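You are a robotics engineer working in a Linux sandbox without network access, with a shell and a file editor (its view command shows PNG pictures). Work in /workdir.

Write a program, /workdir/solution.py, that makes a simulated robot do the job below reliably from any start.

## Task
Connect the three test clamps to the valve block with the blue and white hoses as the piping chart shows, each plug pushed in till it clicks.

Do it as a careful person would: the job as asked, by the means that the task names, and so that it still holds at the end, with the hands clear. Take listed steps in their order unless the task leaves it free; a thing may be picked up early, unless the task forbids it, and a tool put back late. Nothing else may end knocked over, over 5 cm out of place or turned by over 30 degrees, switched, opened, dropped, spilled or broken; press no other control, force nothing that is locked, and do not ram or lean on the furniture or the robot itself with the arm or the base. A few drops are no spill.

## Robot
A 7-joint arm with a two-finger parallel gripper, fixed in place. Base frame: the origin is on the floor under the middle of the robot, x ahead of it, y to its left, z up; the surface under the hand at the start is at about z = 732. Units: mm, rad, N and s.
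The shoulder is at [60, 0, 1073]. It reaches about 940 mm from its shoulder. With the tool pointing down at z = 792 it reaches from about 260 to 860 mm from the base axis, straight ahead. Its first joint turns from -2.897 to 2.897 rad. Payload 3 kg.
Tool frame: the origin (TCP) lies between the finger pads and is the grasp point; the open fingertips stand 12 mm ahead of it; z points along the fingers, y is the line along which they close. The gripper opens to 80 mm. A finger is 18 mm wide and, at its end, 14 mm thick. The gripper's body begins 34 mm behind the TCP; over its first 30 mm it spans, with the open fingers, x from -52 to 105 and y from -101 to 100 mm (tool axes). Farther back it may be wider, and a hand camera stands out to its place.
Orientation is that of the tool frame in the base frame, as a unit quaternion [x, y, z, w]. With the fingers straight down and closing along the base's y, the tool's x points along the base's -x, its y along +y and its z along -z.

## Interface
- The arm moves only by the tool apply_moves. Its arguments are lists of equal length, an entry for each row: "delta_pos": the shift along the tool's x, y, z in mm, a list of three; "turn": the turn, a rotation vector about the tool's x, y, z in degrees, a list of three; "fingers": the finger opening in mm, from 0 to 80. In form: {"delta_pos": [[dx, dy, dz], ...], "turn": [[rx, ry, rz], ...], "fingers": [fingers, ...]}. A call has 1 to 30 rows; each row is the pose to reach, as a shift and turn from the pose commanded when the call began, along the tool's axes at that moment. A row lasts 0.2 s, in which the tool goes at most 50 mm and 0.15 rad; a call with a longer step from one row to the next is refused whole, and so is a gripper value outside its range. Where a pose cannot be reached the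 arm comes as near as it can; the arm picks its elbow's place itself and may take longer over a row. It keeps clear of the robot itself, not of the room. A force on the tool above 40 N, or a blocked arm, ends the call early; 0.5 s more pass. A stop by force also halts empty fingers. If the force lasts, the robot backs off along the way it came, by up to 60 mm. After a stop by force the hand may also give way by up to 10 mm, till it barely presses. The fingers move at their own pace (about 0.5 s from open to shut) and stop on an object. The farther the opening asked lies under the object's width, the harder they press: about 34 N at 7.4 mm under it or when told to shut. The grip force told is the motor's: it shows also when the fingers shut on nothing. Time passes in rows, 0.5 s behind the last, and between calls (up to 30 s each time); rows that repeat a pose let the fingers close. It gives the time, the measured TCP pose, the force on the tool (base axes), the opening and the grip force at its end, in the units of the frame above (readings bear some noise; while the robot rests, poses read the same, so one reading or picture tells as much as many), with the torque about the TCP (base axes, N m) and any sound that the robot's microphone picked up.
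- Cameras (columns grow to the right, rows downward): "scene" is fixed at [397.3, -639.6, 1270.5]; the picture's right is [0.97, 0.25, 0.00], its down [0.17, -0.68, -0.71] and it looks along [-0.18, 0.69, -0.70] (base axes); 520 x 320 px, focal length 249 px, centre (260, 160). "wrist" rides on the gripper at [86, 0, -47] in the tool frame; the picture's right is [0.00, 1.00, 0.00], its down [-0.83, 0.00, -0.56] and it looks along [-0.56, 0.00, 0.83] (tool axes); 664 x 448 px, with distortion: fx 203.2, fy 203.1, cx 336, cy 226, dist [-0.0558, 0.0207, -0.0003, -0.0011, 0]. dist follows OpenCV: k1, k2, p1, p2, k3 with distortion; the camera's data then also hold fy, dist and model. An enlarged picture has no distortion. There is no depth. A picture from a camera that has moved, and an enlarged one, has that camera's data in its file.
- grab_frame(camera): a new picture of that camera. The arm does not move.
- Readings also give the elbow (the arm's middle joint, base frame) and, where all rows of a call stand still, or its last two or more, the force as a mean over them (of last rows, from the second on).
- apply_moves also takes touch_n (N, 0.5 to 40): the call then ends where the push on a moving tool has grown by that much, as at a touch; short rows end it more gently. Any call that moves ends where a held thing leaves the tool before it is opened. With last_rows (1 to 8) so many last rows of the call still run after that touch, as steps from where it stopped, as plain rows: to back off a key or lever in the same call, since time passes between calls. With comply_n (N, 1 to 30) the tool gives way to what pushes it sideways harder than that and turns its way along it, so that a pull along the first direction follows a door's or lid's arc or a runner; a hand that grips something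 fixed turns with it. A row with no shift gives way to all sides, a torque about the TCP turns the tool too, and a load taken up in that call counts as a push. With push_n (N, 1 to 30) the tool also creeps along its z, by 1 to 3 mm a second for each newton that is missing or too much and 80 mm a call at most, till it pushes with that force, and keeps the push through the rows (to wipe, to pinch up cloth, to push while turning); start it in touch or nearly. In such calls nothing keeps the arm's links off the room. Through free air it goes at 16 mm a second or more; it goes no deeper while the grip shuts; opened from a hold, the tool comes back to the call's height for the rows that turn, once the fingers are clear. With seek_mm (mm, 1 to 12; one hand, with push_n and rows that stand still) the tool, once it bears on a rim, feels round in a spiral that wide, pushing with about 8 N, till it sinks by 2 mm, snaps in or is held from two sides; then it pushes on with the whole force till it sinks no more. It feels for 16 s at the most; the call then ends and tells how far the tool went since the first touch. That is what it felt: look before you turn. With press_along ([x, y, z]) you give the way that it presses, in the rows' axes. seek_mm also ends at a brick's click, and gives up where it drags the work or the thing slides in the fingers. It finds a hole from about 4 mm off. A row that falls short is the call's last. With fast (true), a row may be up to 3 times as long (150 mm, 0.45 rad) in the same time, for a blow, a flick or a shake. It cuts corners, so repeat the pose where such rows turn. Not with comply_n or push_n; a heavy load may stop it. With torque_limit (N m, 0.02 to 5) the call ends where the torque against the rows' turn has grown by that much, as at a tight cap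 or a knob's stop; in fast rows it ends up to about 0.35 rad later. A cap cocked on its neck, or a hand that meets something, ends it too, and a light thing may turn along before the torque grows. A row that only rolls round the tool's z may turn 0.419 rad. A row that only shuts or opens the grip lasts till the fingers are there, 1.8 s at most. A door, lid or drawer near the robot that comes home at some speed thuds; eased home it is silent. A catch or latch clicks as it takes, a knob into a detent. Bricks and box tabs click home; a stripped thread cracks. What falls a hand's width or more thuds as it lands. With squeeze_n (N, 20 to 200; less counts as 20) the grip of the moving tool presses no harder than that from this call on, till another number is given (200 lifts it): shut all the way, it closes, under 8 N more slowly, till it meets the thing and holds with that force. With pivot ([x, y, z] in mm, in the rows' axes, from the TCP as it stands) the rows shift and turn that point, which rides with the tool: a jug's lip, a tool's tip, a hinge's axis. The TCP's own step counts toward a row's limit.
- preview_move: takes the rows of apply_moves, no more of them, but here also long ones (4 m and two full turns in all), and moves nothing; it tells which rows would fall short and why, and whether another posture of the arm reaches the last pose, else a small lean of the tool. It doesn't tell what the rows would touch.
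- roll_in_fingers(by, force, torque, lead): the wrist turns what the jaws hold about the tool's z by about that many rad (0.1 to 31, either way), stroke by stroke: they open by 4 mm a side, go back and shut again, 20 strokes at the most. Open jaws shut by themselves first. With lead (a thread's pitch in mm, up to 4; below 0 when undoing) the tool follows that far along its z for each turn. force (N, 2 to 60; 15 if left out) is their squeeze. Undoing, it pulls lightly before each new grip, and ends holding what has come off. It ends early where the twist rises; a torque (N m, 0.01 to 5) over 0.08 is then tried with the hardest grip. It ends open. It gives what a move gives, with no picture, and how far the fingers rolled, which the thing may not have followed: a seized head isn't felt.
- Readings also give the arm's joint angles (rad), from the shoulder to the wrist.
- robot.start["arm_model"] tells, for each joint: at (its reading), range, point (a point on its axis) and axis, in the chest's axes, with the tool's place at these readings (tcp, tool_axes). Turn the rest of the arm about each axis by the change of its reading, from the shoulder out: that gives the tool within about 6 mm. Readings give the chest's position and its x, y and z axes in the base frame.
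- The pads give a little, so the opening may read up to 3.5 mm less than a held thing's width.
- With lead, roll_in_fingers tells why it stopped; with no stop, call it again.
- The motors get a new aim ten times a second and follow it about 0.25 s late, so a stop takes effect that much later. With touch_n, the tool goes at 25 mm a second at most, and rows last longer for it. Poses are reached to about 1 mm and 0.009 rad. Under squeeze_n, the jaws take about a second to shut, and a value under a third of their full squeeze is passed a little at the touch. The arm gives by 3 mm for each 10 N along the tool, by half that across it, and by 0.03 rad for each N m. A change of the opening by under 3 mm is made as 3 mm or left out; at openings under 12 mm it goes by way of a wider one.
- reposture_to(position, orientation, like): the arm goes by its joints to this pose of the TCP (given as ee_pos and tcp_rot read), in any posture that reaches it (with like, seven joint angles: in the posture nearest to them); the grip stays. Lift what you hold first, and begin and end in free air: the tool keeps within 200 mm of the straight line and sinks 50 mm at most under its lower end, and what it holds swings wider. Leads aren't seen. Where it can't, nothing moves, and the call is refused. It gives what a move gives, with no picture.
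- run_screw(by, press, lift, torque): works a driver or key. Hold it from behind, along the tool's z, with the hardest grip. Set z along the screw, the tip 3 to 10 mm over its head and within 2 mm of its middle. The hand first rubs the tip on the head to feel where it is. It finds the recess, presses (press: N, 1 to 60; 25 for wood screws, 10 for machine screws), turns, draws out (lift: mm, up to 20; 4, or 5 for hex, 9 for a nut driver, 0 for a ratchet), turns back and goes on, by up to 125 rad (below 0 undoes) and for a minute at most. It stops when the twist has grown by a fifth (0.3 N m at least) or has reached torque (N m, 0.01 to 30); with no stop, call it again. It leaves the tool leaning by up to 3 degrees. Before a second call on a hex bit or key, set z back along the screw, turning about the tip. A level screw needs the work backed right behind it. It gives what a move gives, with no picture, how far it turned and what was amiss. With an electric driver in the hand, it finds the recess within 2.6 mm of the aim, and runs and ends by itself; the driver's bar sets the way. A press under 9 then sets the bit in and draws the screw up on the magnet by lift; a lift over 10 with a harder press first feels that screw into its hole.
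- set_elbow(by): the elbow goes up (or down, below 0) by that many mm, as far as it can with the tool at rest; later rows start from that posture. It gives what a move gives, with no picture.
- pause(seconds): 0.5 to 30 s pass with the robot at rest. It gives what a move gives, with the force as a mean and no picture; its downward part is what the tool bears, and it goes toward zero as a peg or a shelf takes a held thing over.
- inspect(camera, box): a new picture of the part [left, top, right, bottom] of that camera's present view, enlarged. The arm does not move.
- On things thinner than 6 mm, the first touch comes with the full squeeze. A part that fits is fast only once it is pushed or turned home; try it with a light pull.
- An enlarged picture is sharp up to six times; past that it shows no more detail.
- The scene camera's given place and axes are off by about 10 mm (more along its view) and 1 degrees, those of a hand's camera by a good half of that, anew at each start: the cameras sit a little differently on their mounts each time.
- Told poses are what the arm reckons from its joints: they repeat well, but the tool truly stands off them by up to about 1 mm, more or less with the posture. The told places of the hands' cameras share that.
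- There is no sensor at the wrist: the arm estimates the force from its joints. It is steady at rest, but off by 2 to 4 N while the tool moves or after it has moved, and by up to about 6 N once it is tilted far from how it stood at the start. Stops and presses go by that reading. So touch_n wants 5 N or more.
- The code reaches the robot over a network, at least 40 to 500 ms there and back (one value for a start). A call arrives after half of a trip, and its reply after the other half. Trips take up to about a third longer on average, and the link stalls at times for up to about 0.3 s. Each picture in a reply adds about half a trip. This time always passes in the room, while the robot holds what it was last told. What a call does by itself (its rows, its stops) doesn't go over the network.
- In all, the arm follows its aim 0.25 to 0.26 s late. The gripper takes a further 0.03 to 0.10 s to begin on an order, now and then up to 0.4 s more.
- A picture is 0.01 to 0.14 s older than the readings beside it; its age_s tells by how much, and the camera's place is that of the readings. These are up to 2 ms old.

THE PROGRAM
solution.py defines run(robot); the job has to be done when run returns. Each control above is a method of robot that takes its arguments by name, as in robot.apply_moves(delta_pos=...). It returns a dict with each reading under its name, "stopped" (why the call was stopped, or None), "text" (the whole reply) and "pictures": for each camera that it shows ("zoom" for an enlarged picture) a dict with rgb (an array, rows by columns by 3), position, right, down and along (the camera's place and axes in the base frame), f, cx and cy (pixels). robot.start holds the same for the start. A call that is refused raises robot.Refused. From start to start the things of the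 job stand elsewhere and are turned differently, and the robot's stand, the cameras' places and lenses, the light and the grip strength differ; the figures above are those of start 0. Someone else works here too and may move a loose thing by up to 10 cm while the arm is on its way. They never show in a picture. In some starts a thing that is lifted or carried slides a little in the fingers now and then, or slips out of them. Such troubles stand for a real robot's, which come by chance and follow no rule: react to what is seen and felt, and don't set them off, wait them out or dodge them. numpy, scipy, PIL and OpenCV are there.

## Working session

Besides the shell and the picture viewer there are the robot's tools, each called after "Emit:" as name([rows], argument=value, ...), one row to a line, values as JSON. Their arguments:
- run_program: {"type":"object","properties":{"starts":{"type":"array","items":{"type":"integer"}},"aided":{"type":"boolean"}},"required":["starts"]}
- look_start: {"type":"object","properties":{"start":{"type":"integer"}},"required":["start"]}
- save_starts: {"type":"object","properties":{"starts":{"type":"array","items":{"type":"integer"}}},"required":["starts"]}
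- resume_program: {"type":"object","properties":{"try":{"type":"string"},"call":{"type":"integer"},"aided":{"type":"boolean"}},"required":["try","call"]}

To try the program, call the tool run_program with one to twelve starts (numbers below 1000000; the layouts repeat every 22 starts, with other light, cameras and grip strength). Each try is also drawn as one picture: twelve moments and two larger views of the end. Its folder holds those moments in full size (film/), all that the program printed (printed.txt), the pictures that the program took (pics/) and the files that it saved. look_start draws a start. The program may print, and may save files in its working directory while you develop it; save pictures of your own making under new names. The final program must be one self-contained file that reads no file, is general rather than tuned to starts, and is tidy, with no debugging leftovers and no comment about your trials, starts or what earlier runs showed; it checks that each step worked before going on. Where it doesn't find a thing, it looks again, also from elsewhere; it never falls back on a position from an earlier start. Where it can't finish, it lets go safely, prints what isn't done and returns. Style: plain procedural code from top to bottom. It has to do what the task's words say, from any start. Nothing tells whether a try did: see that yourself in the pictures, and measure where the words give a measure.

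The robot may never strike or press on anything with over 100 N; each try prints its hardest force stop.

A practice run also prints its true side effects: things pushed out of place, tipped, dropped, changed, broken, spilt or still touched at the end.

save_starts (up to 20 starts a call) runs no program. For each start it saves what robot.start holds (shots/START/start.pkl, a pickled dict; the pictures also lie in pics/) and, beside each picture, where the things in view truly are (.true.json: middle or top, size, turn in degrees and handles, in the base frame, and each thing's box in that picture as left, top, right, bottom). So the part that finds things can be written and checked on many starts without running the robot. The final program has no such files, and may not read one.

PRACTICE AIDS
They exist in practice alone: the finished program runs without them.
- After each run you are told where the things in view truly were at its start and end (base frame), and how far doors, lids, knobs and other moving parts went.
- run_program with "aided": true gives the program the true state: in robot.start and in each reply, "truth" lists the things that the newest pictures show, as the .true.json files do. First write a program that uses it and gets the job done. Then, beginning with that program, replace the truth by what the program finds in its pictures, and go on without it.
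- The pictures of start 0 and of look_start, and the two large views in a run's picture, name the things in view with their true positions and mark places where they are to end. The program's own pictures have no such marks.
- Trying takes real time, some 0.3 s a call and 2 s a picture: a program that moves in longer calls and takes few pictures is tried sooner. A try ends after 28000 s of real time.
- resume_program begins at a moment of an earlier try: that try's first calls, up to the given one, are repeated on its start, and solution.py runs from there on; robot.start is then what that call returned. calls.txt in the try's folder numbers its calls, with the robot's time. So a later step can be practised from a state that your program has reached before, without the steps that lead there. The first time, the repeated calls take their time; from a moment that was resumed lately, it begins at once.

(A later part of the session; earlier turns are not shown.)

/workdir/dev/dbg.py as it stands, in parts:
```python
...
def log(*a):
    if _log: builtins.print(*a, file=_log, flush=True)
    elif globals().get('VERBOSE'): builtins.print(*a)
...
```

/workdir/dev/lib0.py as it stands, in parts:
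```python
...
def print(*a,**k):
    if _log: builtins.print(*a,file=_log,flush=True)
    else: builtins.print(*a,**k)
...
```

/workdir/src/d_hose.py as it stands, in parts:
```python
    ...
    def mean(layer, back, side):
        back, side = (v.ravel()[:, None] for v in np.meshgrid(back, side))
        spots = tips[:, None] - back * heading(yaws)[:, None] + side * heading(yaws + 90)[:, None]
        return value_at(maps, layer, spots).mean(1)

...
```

```bash
cd /workdir; cat > dev/t50.py <<'EOF'
import re,glob,sys,numpy as np
rows=[]
for run in sorted(sum([glob.glob(f'runs/{r}*') for r in sys.argv[1:]],[])):
    L=open(run+'/log.txt').read().split('\n'); cur=None
    for i,l in enumerate(L):
        if l.startswith('====='): hd=l.split(); cur=None
        m=re.match(r'first ([-\d.]+) trail [-\d.]+ (.*)',l)
        if m: cur=dict(kind='1',yaw=float(m[1])%360,port=m[2],run=run[-4:])
        m=re.match(r'second ([-\d.]+)',l)
        if m:
            t=' '.join(hd[1:]); ports=re.findall(r'\d[AB]|[XYZ] (?:OUT|IN)',t); cur=dict(kind='2',yaw=float(m[1])%360,port=[p for p in ports[:2] if p!=ports[2]][0],run=run[-4:])
        if cur is None: continue
        if l.startswith('picture') and 'd' not in cur: cur['pic']=int(l.split()[1])
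        m=re.match(r'held (\S+) (\S+) (\S+) \((\S+)\) lean (\S+) clear (\S+)',l)
        if m and 'd' not in cur: cur['held']=[float(x) for x in m.groups()]
        m=re.match(r'depth (\S+)$',l)
        if m and 'd' not in cur:
            cur['d']=float(m[1]); rows.append(cur); mm=re.match(r'depth (\S+) moved \[ *(\S+) +([^ \]]+)',L[i+2]); cur['mv']=[float(x) for x in mm.groups()] if mm else None
            rest=[]
            for x in L[i:i+60]:
                if x.startswith(('picture','=====','TROUBLE')): break
                rest.append(x)
            cur['ok']=any('heard snap' in x for x in rest)
print(len(rows),'first tries; on rim',sum(r['mv'] is not None for r in rows),'failed',sum(not r['ok'] for r in rows))
from collections import defaultdict
D=defaultdict(list)
for r in rows: D[r['port'],r['kind']].append(r)
for k,v in sorted(D.items()): print(k,len(v),'rim',sum(r['mv'] is not None for r in v),'fail',sum(not r['ok'] for r in v),'nearer %.1f sd %.1f'%(np.mean([r['held'][2] for r in v]),np.std([r['held'][2] for r in v])),'yaw',np.median([r['yaw'] for r in v]))
for r in sorted(rows,key=lambda r:r['port']):
    if r['mv'] or not r['ok']: print(r['run'],r['pic'],r['port'],r['kind'],round(r['yaw']),r['held'],r['d'],r['mv'],r['ok'])
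EOF
python3 dev/t50.py 047 055; sed -n '/t 766.5/,/t 775.2/p' runs/055_start1105/log.txt | grep '^send' | cut -c1-200 | tail -2
```

```text
299 first tries; on rim 112 failed 34
('1A', '1') 26 rim 3 fail 2 nearer -8.9 sd 1.5 yaw 300.0
('1B', '1') 25 rim 8 fail 2 nearer -8.4 sd 2.2 yaw 245.00000000000003
('2A', '2') 25 rim 11 fail 1 nearer -9.1 sd 1.5 yaw 245.0
('2B', '2') 24 rim 8 fail 2 nearer -9.2 sd 2.4 yaw 245.0
('3A', '1') 5 rim 2 fail 0 nearer -8.9 sd 1.1 yaw 225.0
('3A', '2') 19 rim 11 fail 0 nearer -9.9 sd 3.8 yaw 270.0
('3B', '1') 2 rim 0 fail 0 nearer -8.9 sd 1.0 yaw 235.0
('3B', '2') 21 rim 14 fail 0 nearer -10.2 sd 1.9 yaw 270.0
('X IN', '1') 30 rim 15 fail 13 nearer -10.0 sd 2.6 yaw 245.0
('X OUT', '1') 28 rim 8 fail 5 nearer -9.0 sd 2.1 yaw 245.0
('Y IN', '2') 24 rim 10 fail 0 nearer -8.7 sd 2.5 yaw 290.0
('Y OUT', '2') 25 rim 9 fail 3 nearer -8.9 sd 1.6 yaw 290.0
('Z IN', '1') 21 rim 5 fail 1 nearer -8.6 sd 1.9 yaw 195.0
('Z IN', '2') 1 rim 0 fail 0 nearer -11.0 sd 0.0 yaw 270.0
('Z OUT', '1') 20 rim 6 fail 4 nearer -8.7 sd 2.0 yaw 205.0
('Z OUT', '2') 3 rim 2 fail 1 nearer -9.9 sd 2.4 yaw 270.0
t666 11 1A 1 300 [40.5, -0.4, -5.9, -7.7, -5.0, 0.89] 4.4 None False
t673 16 1A 1 300 [40.2, -0.4, -10.5, -10.5, -0.0, 0.89] 1.2 [9.8, -1.31, 0.53] True
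t681 11 1A 1 300 [38.4, 0.2, -12.1, -12.1, 0.7, 0.85] 0.5 [14.4, 9.44, -4.23] False
1113 44 1A 1 300 [41.7, 0.0, -5.5, -7.5, -0.7, 0.86] -0.1 [7.3, 0.99, 0.17] True
t663 42 1B 1 300 [41.4, 1.6, -8.2, -8.2, -0.7, 0.85] 1.3 [6.6, 0.05, -0.34] True
t681 25 1B 1 300 [40.1, 0.4, -12.7, -8.4, -0.0, 0.86] 1.3 [9.8, -2.71, 0.47] True
t681 30 1B 1 245 [40.9, -0.5, -11.8, -9.5, -0.7, 0.82] 1.7 [9.2, -2.61, 1.45] True
1103 22 1B 1 255 [39.8, 1.1, -8.0, -10.8, -5.7, 0.82] -0.6 [4.2, -0.03, 0.9] False
1110 23 1B 1 245 [39.8, 0.6, -9.6, -9.6, -2.1, 0.87] 0.9 [9.7, -1.58, 0.18] True
1113 22 1B 1 245 [39.3, -0.5, -9.6, -7.6, 0.7, 0.82] 2.3 [9.3, -0.45, 0.92] True
1116 21 1B 1 245 [38.8, -0.1, -6.3, -8.0, -1.4, 0.79] -0.3 [8.3, 1.14, 0.48] True
1118 22 1B 1 245 [41.8, 0.6, -12.0, -8.0, -0.7, 0.77] 1.9 [14.2, 4.36, 4.73] False
t660 36 2A 2 245 [40.8, 0.6, -8.1, -8.1, -2.1, 0.83] 0.5 [8.0, -1.02, -1.0] True
t663 60 2A 2 245 [41.1, 0.1, -6.8, -6.8, -0.0, 0.83] 0.7 [8.7, -1.63, -0.54] True
t666 39 2A 2 300 [41.7, 0.5, -8.6, -8.4, -2.9, 0.89] 1.3 [10.0, -0.39, 0.34] True
t668 42 2A 2 245 [40.6, 0.1, -10.7, -8.7, 0.7, 0.82] 2.6 None False
t670 42 2A 2 245 [38.2, 0.0, -10.6, -8.6, 5.0, 0.82] 0.7 [8.5, 0.03, -0.06] True
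t671 40 2A 2 245 [39.5, 0.5, -6.5, -7.8, -4.3, 0.83] -0.1 [8.7, 1.37, -0.04] True
t678 44 2A 2 245 [38.5, 0.3, -10.4, -8.4, 2.1, 0.79] 0.3 [9.0, -0.27, 0.26] True
t680 46 2A 2 245 [38.6, 0.2, -8.2, -8.2, 1.4, 0.86] 1.0 [8.6, -1.31, 0.43] True
t681 65 2A 2 245 [39.8, -0.1, -8.8, -7.5, -2.9, 0.8] 0.8 [9.4, 0.03, 0.49] True
1105 57 2A 2 300 [42.5, -0.0, -10.8, -6.8, 5.7, 0.88] 1.2 [10.1, -3.15, 0.42] True
1111 40 2A 2 245 [40.4, -0.3, -12.9, -8.9, 0.7, 0.84] 1.3 [10.0, -2.15, 0.22] True
1113 54 2A 2 245 [41.0, 0.9, -8.5, -6.0, 1.4, 0.83] 0.6 [9.3, -0.03, 0.24] True
t660 47 2B 2 245 [42.2, 0.4, -11.4, -7.4, 0.7, 0.88] 1.1 [10.3, -1.51, -1.12] True
t663 71 2B 2 245 [39.4, 0.2, -7.7, -7.2, -1.4, 0.82] 0.3 [8.9, -0.71, 0.26] True
t681 78 2B 2 255 [42.2, 0.0, -13.7, -7.7, 0.7, 0.84] 2.0 [10.5, -3.77, 0.38] True
1103 80 2B 2 245 [40.7, 0.2, -6.5, -6.5, 1.4, 0.87] -2.6 [12.7, 8.61, 0.43] False
1105 72 2B 2 345 [40.9, 0.1, -7.7, -7.2, 0.7, 0.92] 0.4 [9.0, -0.46, 0.26] True
1106 52 2B 2 300 [41.4, 0.1, -10.5, -8.5, 2.9, 0.85] 1.3 [9.8, -1.78, 0.65] True
1111 51 2B 2 255 [40.7, 0.4, -6.4, -7.9, -4.3, 0.82] 2.1 [8.0, 0.76, -1.07] True
1120 60 2B 2 245 [41.7, -0.5, -10.5, -8.5, 1.4, 0.81] 1.5 [10.0, 0.04, 0.82] True
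1133 56 2B 2 245 [39.3, 0.0, -8.7, -8.7, -2.9, 0.84] 3.7 None False
t660 58 3A 2 270 [40.1, 1.2, -14.9, -10.9, 0.7, 0.86] 1.4 [10.6, -2.57, -1.71] True
t661 65 3A 2 270 [38.9, 0.6, -11.7, -9.5, 2.1, 0.83] 0.6 [10.3, -1.44, -0.69] True
t663 82 3A 2 270 [38.7, -0.2, -12.3, -10.3, -0.7, 0.8] 0.6 [9.5, -0.5, 1.21] True
t671 250 3A 2 270 [41.1, 0.4, -11.3, -9.1, -3.6, 0.87] 1.1 [9.1, -2.27, -0.77] True
t673 71 3A 2 270 [41.7, -0.8, -8.3, -8.1, -10.0, 0.84] 2.5 [9.3, 1.07, 0.27] True
t680 68 3A 2 270 [39.1, 0.6, -10.6, -8.6, 0.7, 0.87] 1.5 [10.3, -1.7, -0.0] True
t681 88 3A 2 270 [38.9, 0.2, -15.2, -9.2, -1.4, 0.82] 1.4 [9.2, -2.76, 0.94] True
1108 79 3A 2 270 [41.4, 0.8, -8.1, -9.1, -15.0, 0.84] 1.5 [10.1, 1.69, -1.72] True
1110 61 3A 2 270 [39.8, -0.1, -5.9, -7.7, -0.7, 0.88] 1.3 [9.4, -0.08, -0.35] True
1111 56 3A 1 225 [40.3, -0.1, -7.1, -8.9, -5.0, 0.85] 0.2 [7.4, 0.93, 0.42] True
1118 60 3A 2 270 [38.8, 0.3, 2.7, -6.6, 4.3, 0.81] -0.0 [4.7, -3.24, 0.89] True
1133 62 3A 1 225 [39.8, 0.5, -8.7, -8.4, -4.3, 0.86] 0.5 [8.6, 1.54, -0.94] True
1133 74 3A 2 295 [38.2, -0.6, -8.0, -8.5, -3.6, 0.84] 0.3 [8.2, 1.29, 0.49] True
t660 69 3B 2 270 [39.1, -0.1, -10.9, -8.9, -0.0, 0.88] 0.7 [8.5, -2.27, -1.22] True
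t661 76 3B 2 270 [38.2, 0.4, -10.3, -8.3, 6.4, 0.84] 0.7 [9.6, -2.14, -0.69] True
t663 93 3B 2 270 [40.4, -0.2, -12.6, -8.6, 3.6, 0.83] 1.4 [10.1, -3.11, 0.72] True
t668 84 3B 2 270 [40.8, -0.6, -8.3, -8.3, 5.0, 0.83] 1.9 [10.5, -2.78, 1.85] True
t670 74 3B 2 270 [39.8, 0.3, -8.6, -8.6, 6.4, 0.86] 0.3 [9.3, -1.52, 0.09] True
t673 81 3B 2 270 [40.8, 0.1, -10.2, -8.2, 0.7, 0.85] 0.7 [9.2, -2.35, 0.42] True
t676 83 3B 2 270 [40.0, -0.0, -7.7, -8.5, 0.7, 0.81] 0.7 [8.1, -2.18, -0.89] True
t681 99 3B 2 270 [39.3, -0.2, -8.9, -6.9, 0.7, 0.84] 0.9 [8.8, -2.5, 0.94] True
1110 74 3B 2 270 [39.6, 0.8, -7.0, -7.0, -0.0, 0.9] 0.9 [8.0, -0.96, -0.05] True
1111 73 3B 2 270 [38.8, -0.2, -12.0, -8.0, 2.1, 0.87] 0.8 [9.6, -2.65, 0.02] True
1116 70 3B 2 270 [41.0, -0.3, -12.3, -8.3, 4.3, 0.85] 0.7 [9.4, -3.12, 0.94] True
1118 70 3B 2 270 [39.5, 0.1, -11.1, -7.1, -0.7, 0.84] 1.1 [9.6, -2.21, 0.72] True
1120 86 3B 2 270 [40.2, -0.4, -12.7, -8.7, 3.6, 0.82] 1.4 [9.9, -4.14, 0.33] True
1133 85 3B 2 270 [39.6, 0.1, -12.8, -8.5, -2.1, 0.86] 0.8 [9.5, 0.52, -0.78] True
t661 44 X IN 1 240 [39.1, 0.6, -14.5, -12.3, 2.9, 0.74] 0.8 [13.6, 0.78, 5.54] False
t666 45 X IN 1 245 [38.5, 0.1, -6.7, -8.7, 2.1, 0.85] 0.8 [7.3, -0.78, -0.18] True
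t670 48 X IN 1 240 [38.9, -0.7, -12.7, -10.2, 2.9, 0.66] 4.2 None False
t671 46 X IN 1 245 [37.8, -0.4, -7.3, -8.1, -1.4, 0.8] 2.3 [8.3, 0.84, 0.05] True
t673 52 X IN 1 245 [38.4, 0.0, -14.6, -10.6, -7.9, 0.58] 0.1 [12.5, 5.68, 2.52] False
t676 55 X IN 1 245 [39.6, -0.3, -7.2, -8.0, 3.6, 0.77] 1.1 [9.1, -2.72, 0.01] True
t678 50 X IN 1 245 [39.5, 0.2, -10.0, -7.5, -0.7, 0.77] 5.9 None False
t681 71 X IN 1 245 [40.7, 0.0, -16.1, -10.1, 0.7, 0.81] 1.3 [14.0, -2.46, 6.64] False
1101 42 X IN 1 245 [42.1, 0.1, -13.3, -9.3, 2.1, 0.75] 1.1 [14.3, -1.33, 3.79] False
1101 61 X IN 1 235 [42.5, -1.5, -9.7, -9.7, -4.3, 0.75] 0.7 [9.8, 3.16, 2.3] False
1103 53 X IN 1 290 [38.0, -0.3, -8.2, -9.7, 7.9, 0.78] -0.3 [12.4, 4.0, -3.14] False
1103 65 X IN 1 240 [40.7, 0.1, -10.5, -10.5, 2.1, 0.85] 0.7 [13.8, 2.03, 3.76] False
1105 67 X IN 1 245 [39.6, -0.4, -11.2, -9.2, 2.9, 0.78] 0.6 [8.2, -4.83, 0.4] True
1106 47 X IN 1 245 [38.8, 0.1, -10.5, -9.5, -0.7, 0.74] 0.5 [8.7, -1.68, -0.11] True
1108 44 X IN 1 240 [39.4, -0.8, -11.3, -11.3, 2.9, 0.78] 0.3 [13.1, 3.44, 3.62] False
1108 50 X IN 1 245 [39.6, 0.3, -8.9, -7.9, 4.3, 0.78] 4.1 None False
1116 43 X IN 1 245 [38.3, 0.4, -9.0, -7.0, 0.7, 0.8] 3.6 None False
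1120 54 X IN 1 245 [39.3, -0.4, -9.1, -13.1, 4.3, 0.75] 0.1 [12.9, 6.17, 1.67] False
1133 51 X IN 1 245 [39.9, -0.4, -4.4, -8.4, 1.4, 0.8] 0.8 [6.8, -1.25, 0.13] True
t673 41 X OUT 1 290 [39.3, -0.5, -10.7, -10.7, 1.4, 0.85] 0.7 [9.1, -2.76, 0.44] True
t676 35 X OUT 1 235 [40.0, 0.3, -10.4, -8.4, 0.7, 0.79] 1.2 [2.6, -0.08, 0.56] False
t676 42 X OUT 1 245 [40.9, 0.3, -9.4, -5.4, 0.7, 0.8] 1.5 [10.0, -2.08, 0.11] True
t681 45 X OUT 1 245 [41.1, 0.3, -9.4, -8.9, -2.9, 0.8] 5.2 None False
1101 31 X OUT 1 250 [40.3, -0.2, -7.1, -7.1, -0.7, 0.74] 0.8 [9.6, -0.37, 1.46] True
1103 87 X OUT 1 235 [40.3, 0.0, -9.4, -9.4, -2.9, 0.82] 3.4 None False
1105 36 X OUT 1 250 [40.4, -0.8, -13.0, -9.0, 3.6, 0.83] 1.2 [13.5, 2.37, 4.58] False
1105 43 X OUT 1 250 [41.6, -0.2, -12.6, -8.6, 2.9, 0.76] 0.8 [14.2, 0.19, 3.63] False
1110 35 X OUT 1 245 [41.0, -0.0, -10.3, -8.1, -0.7, 0.89] 1.3 [10.1, -1.83, 0.3] True
1120 42 X OUT 1 250 [39.0, -0.8, -9.8, -9.3, -0.0, 0.75] 1.3 [9.8, 0.21, 0.79] True
t660 26 Y IN 2 295 [40.5, -0.4, -2.1, -6.1, 2.9, 0.87] 0.8 [7.2, -0.9, 0.23] True
t666 28 Y IN 2 320 [38.7, 0.1, -5.3, -8.1, -5.7, 0.9] 2.1 [8.7, 5.31, 0.46] True
t670 31 Y IN 2 290 [37.9, -0.4, -8.5, -8.0, 2.1, 0.81] 2.3 [8.8, 0.99, -0.02] True
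t671 26 Y IN 2 290 [41.4, -0.1, -6.8, -6.8, -2.9, 0.84] 0.9 [9.6, 0.67, 0.21] True
t673 36 Y IN 2 250 [40.1, -0.0, -4.8, -6.8, -6.4, 0.86] 1.2 [10.0, -1.67, 0.2] True
t676 29 Y IN 2 290 [40.9, -0.3, -13.7, -7.7, 1.4, 0.84] 1.4 [10.6, -2.36, 1.52] True
1105 30 Y IN 2 290 [40.3, -0.5, -10.5, -8.5, 2.9, 0.87] 0.9 [9.6, 0.49, 0.55] True
1108 27 Y IN 2 290 [39.7, 0.5, -10.3, -10.3, 4.3, 0.84] 0.1 [5.2, -6.9, -0.32] True
1110 29 Y IN 2 290 [38.6, 0.8, -8.3, -8.8, -5.7, 0.86] 1.1 [9.6, 1.81, -1.21] True
1118 28 Y IN 2 255 [40.5, -0.1, -5.5, -7.3, -15.8, 0.81] -1.1 [2.9, -0.61, 1.46] True
t660 16 Y OUT 2 290 [40.5, 0.0, -7.2, -7.2, -0.7, 0.84] 1.1 [8.9, -1.91, -1.09] True
t666 18 Y OUT 2 285 [40.1, 0.1, -7.8, -7.8, -7.9, 0.88] 0.5 [7.9, 0.82, -0.15] True
t670 16 Y OUT 2 255 [42.2, 0.8, -10.3, -9.3, -6.4, 0.83] 0.9 [9.4, 1.18, -0.64] True
t676 16 Y OUT 2 290 [41.5, 0.4, -8.9, -6.9, -0.0, 0.83] 1.2 [9.5, -2.37, 0.71] True
t680 16 Y OUT 2 290 [40.2, 1.0, -6.5, -8.0, -4.3, 0.86] 2.2 [10.0, 4.78, 0.74] True
t681 19 Y OUT 2 255 [43.6, 0.5, -10.6, -12.6, -16.5, 0.82] 3.5 None False
1105 16 Y OUT 2 320 [40.6, -0.1, -11.7, -9.7, 4.3, 0.9] 0.7 [9.8, -1.78, 0.8] True
1106 20 Y OUT 2 290 [42.0, 0.3, -8.7, -6.7, 4.3, 0.86] 1.2 [10.4, -2.6, 0.22] True
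1110 17 Y OUT 2 255 [41.9, 0.8, -9.6, -9.6, -7.2, 0.87] 5.4 None False
1111 17 Y OUT 2 290 [39.5, 0.1, -10.4, -10.4, -4.3, 0.85] 0.4 [13.6, 7.99, -1.74] False
1118 17 Y OUT 2 250 [39.4, 0.9, -9.7, -7.7, -1.4, 0.81] 1.0 [9.6, -0.29, -1.83] True
t660 64 Z IN 1 195 [38.4, -0.2, -6.7, -7.7, -2.1, 0.88] 0.3 [9.1, 3.5, -1.01] True
t668 78 Z IN 1 195 [40.0, 0.4, -6.3, -7.8, -1.4, 0.86] 5.0 None False
t676 78 Z IN 1 195 [38.5, 0.0, -9.8, -7.8, 0.7, 0.69] 1.1 [9.8, 1.43, -1.31] True
t681 94 Z IN 1 225 [40.8, -0.3, -13.6, -7.6, 4.3, 0.92] 1.5 [10.7, -4.47, 1.43] True
1101 85 Z IN 1 195 [38.0, -0.9, -11.5, -9.5, 0.7, 0.85] 0.4 [6.6, 2.37, -2.24] True
1113 88 Z IN 1 225 [40.1, 0.5, -6.7, -6.7, 1.4, 0.87] -0.7 [8.6, 2.27, -1.05] True
t663 76 Z OUT 1 190 [40.5, 0.5, -7.2, -9.2, -4.3, 0.81] 3.4 None False
t676 66 Z OUT 1 205 [39.9, -0.6, -6.4, -7.9, -1.4, 0.71] 0.6 [9.3, 3.06, -2.35] True
t678 62 Z OUT 1 205 [40.9, -0.2, -8.1, -8.1, -2.1, 0.82] 4.6 None False
t680 63 Z OUT 1 205 [39.3, 0.2, -7.7, -9.7, -5.0, 0.87] 2.0 [9.9, 2.18, -1.51] True
1105 83 Z OUT 2 285 [39.1, -0.5, -7.1, -8.1, 3.6, 0.86] 0.6 [9.1, -1.52, 0.25] True
1108 73 Z OUT 1 190 [39.9, 0.8, -10.9, -10.9, 2.1, 0.79] 0.4 [13.4, 4.77, 1.44] False
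1111 61 Z OUT 2 255 [44.1, -0.9, -12.9, -8.4, -0.0, 0.88] 1.6 [14.5, 5.09, 3.05] False
1113 70 Z OUT 1 205 [41.2, 0.5, -14.9, -10.9, 2.9, 0.85] 1.2 [14.5, 4.45, 4.11] False
1113 78 Z OUT 1 230 [38.7, 0.1, -11.4, -9.4, 0.7, 0.84] 0.8 [9.2, -1.12, -0.67] True
1118 55 Z OUT 1 210 [40.8, -0.5, -5.4, -7.4, -7.2, 0.78] 2.2 [9.4, 4.99, 0.9] True
send 11 t 1172.7 to [ 426.98   99.34 1045.43 -179.65   22.      0.  ] err [ 0.32 -0.04 -1.63] F [ 1.44 -1.64 -1.83] w 29.3 q [ 0.18 -0.24  0.04  2.37  0.09  1.4   0.19]  
send 11 t 1175.6 to [ 467.53    9.59 1045.43 -179.65   22.      0.  ] err [ 0.07  0.11 -0.93] F [ 0.84 -0.68 -1.04] w 29.3 q [ 0.09 -0.15 -0.06  2.27 -0.01  1.41  0.03]  
```

```bash
cd /workdir && wc -l src/* && cat mk.sh mkfinal.sh && cat src/a_base.py src/e_arm.py
```

```text
  156 src/a_base.py
   81 src/b_cam.py
  110 src/c_plate.py
   35 src/d_chart.py
  125 src/d_hose.py
   44 src/d_tip.py
  101 src/e_arm.py
  188 src/f_plan.py
  666 src/g_job.py
 1506 total
#!/bin/bash
# dev build
cd /workdir; cat src/a_base.py dev/dbg.py $(ls src/*.py | tail -n +2) "$@" > solution.py; python3 -m py_compile solution.py
#!/bin/bash
cd /workdir; cat src/*.py | grep -v '#DBG$' > solution.py; python3 -m py_compile solution.py
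"""Connects three test clamps to a valve block with six hoses, as the piping chart shows.

Lengths are in mm. A pose is [x, y, z, yaw, pitch, roll] with angles in degrees: with pitch and roll zero the
fingers point down and the hand camera stands out towards the yaw; a positive pitch swings the fingers that way too.
"""
from itertools import combinations
from types import SimpleNamespace

import cv2
import numpy as np
from scipy import ndimage
from scipy.optimize import least_squares, linear_sum_assignment
from scipy.spatial import KDTree
from scipy.spatial.transform import Rotation

UP = np.array([0.0, 0.0, 1.0])
TABLE_GUESS = 725.0

# The test plate in its own frame: x from the clamps to the valve block, y to the left, z above the table.
VALVE_PORTS = {name: np.array([67.0, y, 53.0]) for name, y in
               zip(("1A", "1B", "2A", "2B", "3A", "3B"), (124, 76, 24, -24, -76, -124))}
CLAMP_PORTS = {name: np.array([-67.0, y, 64.0]) for name, y in
               zip(("X OUT", "X IN", "Y OUT", "Y IN", "Z OUT", "Z IN"), (142, 94, 24, -24, -94, -142))}
PORTS = {**VALVE_PORTS, **CLAMP_PORTS}
CLAMP_LABEL, CLAMP_PITCH, HOLE_RADIUS = (-110.0, 0.0, 51.0), 118.0, 3.7

# The chart is an A3 sheet that leans back. Places on it are (up the sheet, to the left of its middle).
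CHART_SIZE, CHART_SLOPE = (300.0, 420.0), np.radians(60)
CHART_LABEL, CHART_PITCH = (32.3, 59.4), 97.2
CHART_VALVE_Y, CHART_CLAMP_Y = (162, 122.5, 79.6, 40, -3.2, -42.7), (176.3, 137, 79.4, 40, -18, -57.3)
CHART_LINE = (209.6, 185.0, 113.0, 89.0)    # a line's dot at the valve, its two bends and its dot at the clamp

# A plug, measured back from its tip: the brass nose, the hexagon, the round barrel and the collar end here.
NOSE, HEXAGON, BARREL, COLLAR = 13.0, 25.0, 40.0, 45.0
PLUG_RADIUS, NOSE_RADIUS, HOSE_LENGTH, NOSE_SHOWN = 8.0, 3.08, 365.0, 14.2

# A lying plug is taken by its barrel with the hand pitched by TILT, so that a quarter turn sets it upright.
GRIP_BACK, GRIP_ABOVE, TILT = 38.5, 8.3, 47.0
OPEN, WIDE = 29.0, 39.0
# In the tool's axes: the way a held plug points, its side, and the way from it to the hand camera.
PLUG_AXES = Rotation.from_euler("y", -TILT, degrees=True).as_matrix().T * [[1], [1], [-1]]

now = SimpleNamespace()      # the robot, its newest readings and what it was last told
world = SimpleNamespace()    # what has been found out about the scene


class Trouble(Exception):
    """A step did not work out."""


# ---------------------------------------------------------------- geometry

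def unit(v):
    v = np.asarray(v, float)
    return v / np.maximum(np.linalg.norm(v, axis=-1, keepdims=True), 1e-9)


def heading(degrees):
    a = np.radians(degrees)
    return np.stack([np.cos(a), np.sin(a), np.zeros_like(a)], -1)


def azimuth(v):
    return np.degrees(np.arctan2(v[..., 1], v[..., 0]))


def wrap(degrees):
    return (degrees + 180.0) % 360.0 - 180.0


def axes_of(poses):
    angles = np.asarray(poses, float)[..., [3, 5, 4]] + [0, 180, 0]
    turns = Rotation.from_euler("ZXY", angles.reshape(-1, 3), degrees=True)
    return turns.as_matrix().reshape(angles.shape + (3,))


def pose_of(position, axes):
    yaw, roll, pitch = Rotation.from_matrix(axes @ np.diag([1.0, -1.0, -1.0])).as_euler("ZXY", degrees=True)
    return np.r_[position, yaw, -pitch, roll]


def placed(frame, points):
    """Points of a frame (x, y, z, yaw) that stands on the table, in the base frame."""
    return np.asarray(points, float) @ Rotation.from_euler("z", frame[3], degrees=True).as_matrix().T + frame[:3]


def seen_from(frame, points):
    return (np.asarray(points, float) - frame[:3]) @ Rotation.from_euler("z", frame[3], degrees=True).as_matrix()


# ---------------------------------------------------------------- talking to the robot

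def hear(reply):
    sounds = str(reply.get("heard") or "")
    if sounds: log("heard", sounds)  #DBG
    now.heard += sounds
    now.popped |= "pop" in sounds


def note(reply):
    now.reply = reply
    now.position = np.array(reply["ee_pos"], float)
    now.axes = Rotation.from_quat(reply["tcp_rot"]).as_matrix()
    now.joints = np.array(reply["joint angles"], float)
    now.force = np.array(reply.get("mean force", reply["force"]), float)
    now.width = reply["gripper_width"]
    hear(reply)
    if reply["stopped"]:
        now.pose = pose_of(now.position, now.axes)
    return reply


def steps_along(way, step=40.0, turn=8.0):
    """Rows from the first pose of a way through the others, each yaw reached the short way round."""
    rows = []
    for a, b in zip(way, way[1:]):
        change = np.asarray(b, float) - a
        change[3] = wrap(change[3])
        count = int(np.ceil(max(np.linalg.norm(change[:3]) / step, np.linalg.norm(change[3:]) / turn, 1)))
        rows += [a + change * k / count for k in range(1, count + 1)]
    return np.array(rows)


def send(rows, **options):
    """Runs rows of poses; tells whether they ran to their end."""
    rows = np.asarray(rows, float)
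    for first in range(0, len(rows), 30):
        part = rows[first:first + 30]
        origin, axes = now.pose[:3], axes_of(now.pose)
        now.pose = part[-1].copy()
        reply = note(now.robot.apply_moves(
            delta_pos=((part[:, :3] - origin) @ axes).tolist(),
            turn=Rotation.from_matrix(axes.T @ axes_of(part)).as_rotvec(degrees=True).tolist(),
            fingers=[now.opening] * len(part), **options))
        log("send", len(part), "t", reply["clock"], "to", part[-1], "err", now.position - part[-1, :3], "F", now.force, "w", now.width, "q", now.joints, reply["stopped"] or "", reply.get("heard", ""))  #DBG
        if reply["stopped"]:
            return False
    return True


def go(*way, step=40.0, turn=8.0, rest=0, **options):
    rows = steps_along([now.pose, *way], step, turn)
    return send(np.r_[rows, np.repeat(rows[-1:], rest, 0)], **options)


def shifted(pose, by):
    return np.r_[pose[:3] + by, pose[3:]]


def set_fingers(opening):
    now.opening = opening
    return send([now.pose] * 3)


def open_fingers():
    return set_fingers(now.opening or max(OPEN, now.width + 10))


# ---------------------------------------------------------------- the arm and what it must keep clear of

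def learn_arm(start):
    model, chest = start["arm_model"], np.array(start["chest position"])
    axes = unit(model["axis"])
    world.arm = SimpleNamespace(
        at=np.array(model["at"]), low=np.array(model["range"])[:, 0], high=np.array(model["range"])[:, 1],
        points=np.array(model["point"]) + chest, axes=axes, cross=np.array([np.cross(np.eye(3), a) for a in axes]),
        tcp=np.array(model["tcp"]) + chest, tool=Rotation.from_matrix(np.array(model["tool_axes"]).T).as_matrix())


def forward(joints):
    """For many postures: the tool's place and axes, and each joint's place and axis."""
    arm = world.arm
    turn, shift = np.tile(np.eye(3), (len(joints), 1, 1)), np.zeros((len(joints), 3))
    points, axes = [], []
    for j in range(7):
        points.append(turn @ arm.points[j] + shift)
        axes.append(turn @ arm.axes[j])
        angle = (joints[:, j] - arm.at[j])[:, None, None]
        turn = turn @ (np.eye(3) + np.sin(angle) * arm.cross[j] + (1 - np.cos(angle)) * (arm.cross[j] @ arm.cross[j]))
        shift = points[-1] - turn @ arm.points[j]
    return turn @ arm.tcp + shift, turn @ arm.tool, np.stack(points, 1), np.stack(axes, 1)


def track(joints, position, axes, rounds):
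    """Follows tool poses by the least joint motion, as the robot does. Also gives the miss, in radians or 300 mm."""
    for _ in range(rounds):
        tcp, tool, points, joint_axes = forward(joints)
        miss = np.c_[(position - tcp) / 300, Rotation.from_matrix(axes @ tool.swapaxes(1, 2)).as_rotvec()]
        slope = np.concatenate([np.cross(joint_axes, tcp[:, None] - points) / 300, joint_axes], 2)
        change = (slope @ np.linalg.solve(slope.swapaxes(1, 2) @ slope + 1e-3 * np.eye(6), miss[..., None]))[..., 0]
        change *= np.minimum(1, 0.4 / np.abs(change).max(1, keepdims=True).clip(1e-9))
        joints = np.clip(joints + change, world.arm.low, world.arm.high)
    return joints, np.linalg.norm(miss, axis=1)


def stretch(poses):
    """How far the wrist is from the shoulder."""
    return np.linalg.norm(poses[..., :3] - 207 * axes_of(poses)[..., 2] - world.arm.points[1], axis=-1)


def hand_points(opening):
    """Points on the outside of the hand, in the tool's axes."""
    across = np.linspace(-101, 101, 15)
    return np.vstack([
        corners((-20, 0, 20), across, (-35,)), corners((-30, 30), across, (-60, -100)),
        corners((-52, -38), (-16, 0, 16), (-47, -65, -82)),
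        [(x, y, z) for x, z in ((97, -51), (111, -71), (78, -66), (55, -80)) for y in (-13, 0, 13)],
        corners((-9, 9), np.outer((-1, 1), opening / 2 + np.array([0, 14])).ravel(), (12, -6)),
        corners((-10, 10), (-opening / 2 - 24, opening / 2 + 24), (-28,))])


def plate_boxes():
    boxes = [((-165, -187, 0), (112, 187, 10)), ((39, -154, 0), (100, 154, 40)), ((87, -140, 0), (101, 140, 53))]
    boxes += [((-156, y - 44, 0), (-45, y + 44, 51)) for y in (-CLAMP_PITCH, 0, CLAMP_PITCH)]
    boxes += [(port * (1, 1, 0) - (9, 9, 0), port + (9, 9, 33 * (name in world.plugged)))
              for name, port in PORTS.items()]
    return np.array(boxes, float)


def room_at(points):
    """How far points are from the test plate and from the chart."""
    boxes, local = plate_boxes().astype(np.float32), seen_from(world.plate, points).astype(np.float32)
    room = np.full(local.shape[:-1], np.inf, np.float32)
    for low, high in boxes:
        beyond = np.maximum(low - local, local - high)
        room = np.minimum(room, np.linalg.norm(np.maximum(beyond, 0), axis=-1) + np.minimum(beyond.max(-1), 0))
    x, y, z = np.moveaxis(seen_from(world.chart, points), -1, 0)
    over_face, top = z * np.cos(CHART_SLOPE) - x * np.sin(CHART_SLOPE), on_chart(CHART_SIZE[0], 0.0)
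    return np.minimum(room, np.max([over_face, np.abs(y) - CHART_SIZE[1] / 2, z - top[2], x - top[0] - 60], 0) - 5)


def hand_room(poses, opening):
    """For many poses: how far the hand and the wrist's lower end stay from the test plate and the chart."""
    poses = np.asarray(poses, float)
    axes = axes_of(poses).swapaxes(1, 2)
    hand = poses[:, None, :3] + hand_points(opening) @ axes
    wrist = poses[:, None, :3] + corners((0,), (0,), (-135, -165, -195, -225)) @ axes
    return np.minimum(room_at(hand).min(1), room_at(wrist).min(1) - 50)


def arm_room(joints):
    points = forward(joints)[2]
    links = points[:, None, 4] + np.linspace(0, 1, 6)[:, None] * (points[:, 3] - points[:, 4])[:, None]
    return np.minimum(room_at(links), links[..., 2] - world.plate[2]).min(1) - 105


def rehearse(ways, joints):
    """Plays ways through on the arm model: the postures along each, and its worst miss."""
    rows = [steps_along(way, 45.0, 9.0) for way in ways]
    length = max(len(r) for r in rows)
    rows = np.array([np.r_[r, np.repeat(r[-1:], length - len(r), 0)] for r in rows])
    axes, postures, worst = axes_of(rows), [np.broadcast_to(joints, (len(ways), 7))], 0
    for k in range(length):
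        posture, miss = track(postures[-1], rows[:, k, :3], axes[:, k], 3)
        postures.append(posture)
        worst = np.maximum(worst, miss)
    return rows, np.stack(postures, 1), worst
```

```bash
cd /workdir && cat src/f_plan.py
```

```text
# ---------------------------------------------------------------- choosing ways

def swings(start, *places, end):
    """Ways from a pose by some places to another: turning round either side, with yaw and pitch early or late."""
    path = np.array([start[:3], *places, end[:3]])
    marks = np.cumsum(np.r_[0, np.linalg.norm(np.diff(path, axis=0), axis=1) + 1])
    shares = np.union1d(marks / marks[-1], np.linspace(0, 1, 7))
    track_of_tcp = [np.interp(shares, marks / marks[-1], column) for column in path.T]
    short = wrap(end[3] - start[3])
    return [list(np.column_stack(track_of_tcp + [start[3] + np.interp(shares, turning, (0, swing)),
                                                 np.interp(shares, tilting, (start[4], end[4])),
                                                 start[5] * (1 - shares)]))
            for swing in (short, short - np.copysign(360, short)) if abs(swing) < 330
            for turning in ((0, 1), (0, 1 / 2), (1 / 3, 1))
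            for tilting in ((0, 1), (0, 1 / 3), (1 / 3, 2 / 3), (2 / 3, 1))]


def best_way(ways, opening, extra=0.0):
    """The way that the arm follows most easily and clear of everything, or None."""
    if not ways:
        return None
    rows, postures, miss = rehearse([[now.pose, *way] for way in ways], now.joints)
    margin = np.minimum(postures - world.arm.low, world.arm.high - postures).min(2)
    steps = np.abs(np.diff(postures, axis=1)).max(2)
    costs = extra + steps.sum(1) + 20 * ramp(steps.max(1), 0.4, 1.0)
    costs += 8 * ramp(margin[:, -1], 0.3, 0) + 4 * ramp(margin.min(1), 0.2, 0)
    costs += 10 * ramp(np.abs(postures[..., 2]).max(1), 0.8, 1.6)
    for k in np.argsort(costs):
        if miss[k] > 0.025 or postures[k, :, 3].min() < min(0.55, now.joints[3] - 0.05):
            continue
        room = hand_room(rows[k], opening)
        if room[2:].min() > min(2.0, room[0] - 1) and room[-1] > 2 and arm_room(postures[k]).min() > 0:
            log("way", k, "of", len(ways), "cost %.1f" % costs[k], "step %.2f" % steps[k].max(), "margin %.2f" % margin[k].min(), "ends", postures[k, -1])  #DBG
            return ways[k]
    log("no way", "miss", miss.min(), [(round(hand_room(rows[k], opening).min()), round(arm_room(postures[k]).min()), postures[k, :, 3].min().round(2)) for k in np.flatnonzero(miss < 0.025)[:5]])  #DBG
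    return None


def over(place, height):
    return np.r_[place[:2], world.plate[2] + height]


def in_reach(place):
    """A place to pass through, drawn in towards the robot where the arm would be stretched."""
    limit = np.interp(place[2] - world.plate[2], (150, 280, 450, 600), (800, 740, 670, 560))
    return np.r_[place[:2] * min(1.0, limit / np.linalg.norm(place[:2])), place[2]]


def ways_to(pose, height=270.0):
    """Ways that rise, swing over at a height above the table and sink to a pose."""
    start, end = (np.r_[p[:2], max(p[2], world.plate[2] + min(height, 110.0)), p[3:]] for p in (now.pose, pose))
    tops = [p[:3] if p[2] > world.plate[2] + height - 5 else in_reach(over(p, height)) for p in (start, end)]
    return [way + [pose] for way in swings(start, *tops, end=end)]


def climb(height):
    """Lifts the hand to a height if the arm can follow, outwards and tipped back where its wrist needs that."""
    outward = heading(azimuth(now.pose))
    way = best_way([[np.r_[in_reach(over(now.pose[:3] + out * outward, height)), now.pose[3], now.pose[4] - tip, 0]]
                    for out, tip, _ in corners((0, 60, 120), (0, 15, 30, 45), (0,))], now.opening)
    if way:
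        rise(height, *way)


def look_down_from(x, y, height):
    """Brings the camera over a spot of the plate's frame, or as near to that as the arm reaches, with the elbow up."""
    spot = placed(world.plate, (x, y, height))
    back = max(0.0, np.linalg.norm(spot[:2]) - 600)
    pose = viewing_pose(spot - back * heading(azimuth(spot)), world.plate[3] + 180, 22 - back / 8)
    way = best_way(ways_to(pose), now.opening)
    if way:
        go(*way, rest=1)
    elif now.pose[2] < world.plate[2] + 380:    # going by its joints, the hand may dip into the hoses
        climb(400.0)
    if not way or not now.reply["stopped"] and abs(now.joints[2]) > 0.45:
        upright = np.r_[np.radians(azimuth(pose)), 0.3, 0, 1.5, 0, 1.5, np.radians(azimuth(pose) - world.plate[3])]
        note(now.robot.reposture_to(position=pose[:3].tolist(),
                                    orientation=Rotation.from_matrix(axes_of(pose)).as_quat().tolist(),
                                    like=track(upright[None], pose[:3], axes_of(pose), 12)[0][0].tolist()))
        now.pose = pose_of(now.position, now.axes)
        log("elbow", now.reply["clock"], now.joints, now.position - pose[:3], now.reply["stopped"])  #DBG
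    if now.reply["stopped"]:
        raise Trouble("the hand was held up on its way")


def shrug(height):
    """A way that tips the hand till the camera hangs down, lifts it so a hose slides off, and rights it; or None."""
    ways, costs = [], []
    for pitch, lift, ahead in corners((-90, -80, -70), (0, 20, 40), (0, 50)):
        tipped = np.r_[now.pose[:3] + lift * UP - ahead * heading(now.pose[3]), now.pose[3], pitch, 0]
        top = over(tipped, max(height, tipped[2] - world.plate[2]) + 60)
        ways.append([tipped, np.r_[top, tipped[3:]], np.r_[top, now.pose[3], -30, 0]])
        costs.append(pitch / 2 + lift / 8 + ahead / 12)
    return best_way(ways, now.opening, np.array(costs))


def rise(height, *way):
    """Lifts the hand out from among the hoses. Where one catches on it, slackens it and slips out from under it."""
    way, tried = [now.pose, *way], []
    for _ in range(9):
        if way[-1][2] < world.plate[2] + height:
            way.append(np.r_[over(way[-1], height), way[-1][3:]])
        if go(*way, step=10.0, turn=4.0, touch_n=11):
            return
        taut = np.r_[note(now.robot.pause(seconds=0.5))["force"], now.reply["ft_torque"]]
        go(shifted(now.pose, 15 * unit(taut[:3])), rest=2)
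        pull, twist = np.split(taut - np.r_[now.force, now.reply["ft_torque"]], 2)
        lever = 1000 * np.cross(pull, twist) / (pull @ pull)
        lever = (lever - pull * lever[2] / min(pull[2], -1.0)) * (1, 1, 0)
        back, side = heading(now.pose[3]), heading(now.pose[3] + 90)
        log("HOOKED", taut, pull, twist, lever @ back, lever @ side)  #DBG
        if np.linalg.norm(pull) < 2.5:
            way = [now.pose]
        elif pull[2] > -0.4 * np.linalg.norm(pull):
            way = [shifted(now.pose, 25 * unit(pull) + 15 * UP)]
        elif abs(lever @ side) > max(70, lever @ back):
            way = [shifted(now.pose, -70 * unit(lever) + 10 * UP)]
        elif "ahead" not in tried and (lever @ back > 50 or now.pose[4] > -5):
            way, tried = [shifted(now.pose, -70 * back + 15 * UP)], ["ahead"]
        elif tried == ["ahead"] and (way := shrug(height)):
            log("SHRUG", way[0][4])  #DBG
            tried.append("shrug")
        else:
            way = [np.r_[now.pose[:3] + 15 * back, now.pose[3], 5, 0],
                   np.r_[now.pose[:3] + 45 * back + 20 * UP, now.pose[3], 15, 0]]
            tried = []
    raise Trouble("the hand is caught in a hose")


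def grip_pose(plug, skew=0.0):
    return np.r_[back_from_tip(plug, GRIP_BACK + abs(skew) / 20) + GRIP_ABOVE * UP, plug.yaw + skew, TILT, 0.0]


def before(pose, height):
    """The pose from which the camera sees the plug that a grip pose would take."""
    return shifted(pose, height * UP - 20 * heading(pose[3]))


def plugging_pose(port, yaw, depth, rock=0.0):
    """The pose in which the held plug stands upright, or rocked by some degrees, with its tip at a depth in a port."""
    pose = np.array([0, 0, 0, yaw, TILT - 90.0 - now.lean + rock, 0])
    pose[:3] = placed(world.plate, PORTS[port]) - depth * UP - axes_of(pose) @ now.tip
    return pose


def failures_at(place):
    return sum(np.linalg.norm((place - spot)[:2]) < 15 for spot in world.shunned)


def approach_mark(port, yaw):
    """The place under which failures at a port with the hand at about a yaw are counted."""
    return placed(world.plate, PORTS[port]) + 40 * heading(yaw)


def roomy_yaws(port):
    """Yaws at which the hand has room at a port, with its camera clear of finished hoses; each with a cost."""
    sides = np.arange(160.0, 346.0, 5.0)
    poses = np.array([plugging_pose(port, world.plate[3] + side, NOSE + 1) for side in sides])
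    room = hand_room(poses, OPEN)
    hoses = [np.linspace(PORTS[a], PORTS[b], 12) for a, b, _ in world.lines if {a, b} <= world.plugged]
    camera = seen_from(world.plate, poses[:, :3] + 110 * heading(poses[:, 3]))
    gaps = KDTree(np.vstack(hoses + [np.full((1, 3), 1e3)])[:, :2]).query(camera[:, :2])[0]
    costs = 8 * ramp(room, 8, 2) + 15 * ramp(gaps, 50, 15) + 2 * ramp(gaps, 80, 50) + np.abs(sides - 255) / 30
    costs += 2 * ramp(hand_room(poses - (0, 0, 0, 0, 6, 0), OPEN), 3, -2)
    costs += [3 * failures_at(approach_mark(port, yaw)) for yaw in poses[:, 3]]
    chosen = []
    for k in np.argsort(costs):
        if room[k] > 2 and all(abs(sides[k] - sides[other]) > 12 for other in chosen):
            chosen.append(k)
    log("yaws", np.array([(sides[k], room[k], costs[k]) for k in chosen]).round(1).tolist())  #DBG
    return [(world.plate[3] + sides[k], costs[k]) for k in chosen]


def tethered_ways(anchor, end):
    """Ways for a held plug whose hose hangs from a port, with a cost for how far each winds the hose round the hand."""
    port = placed(world.plate, PORTS[anchor])
    outs = [(pose[:3] - port) * (1, 1, 0) for pose in (now.pose, end)]
    first, last = (port + min(170, np.linalg.norm(out)) * unit(out) for out in outs)
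    ways, costs = [], []
    for places in ([first, last], *([first, port + 75 * heading(world.plate[3] + side), last] for side in (0, 180))):
        for way in swings(now.pose, *(over(place, 250.0) for place in places), end=end):
            rows = steps_along([now.pose, *way], 20.0, 20.0)
            winding = np.unwrap(wrap(azimuth(port - rows[:, :3]) - rows[:, 3] - 180), period=360)
            ways.append(way)
            costs.append(20 * ramp(np.abs(winding).max(), 95, 260) + 4 * ramp(abs(winding[-1]), 100, 160))
    return ways, np.array(costs)
```

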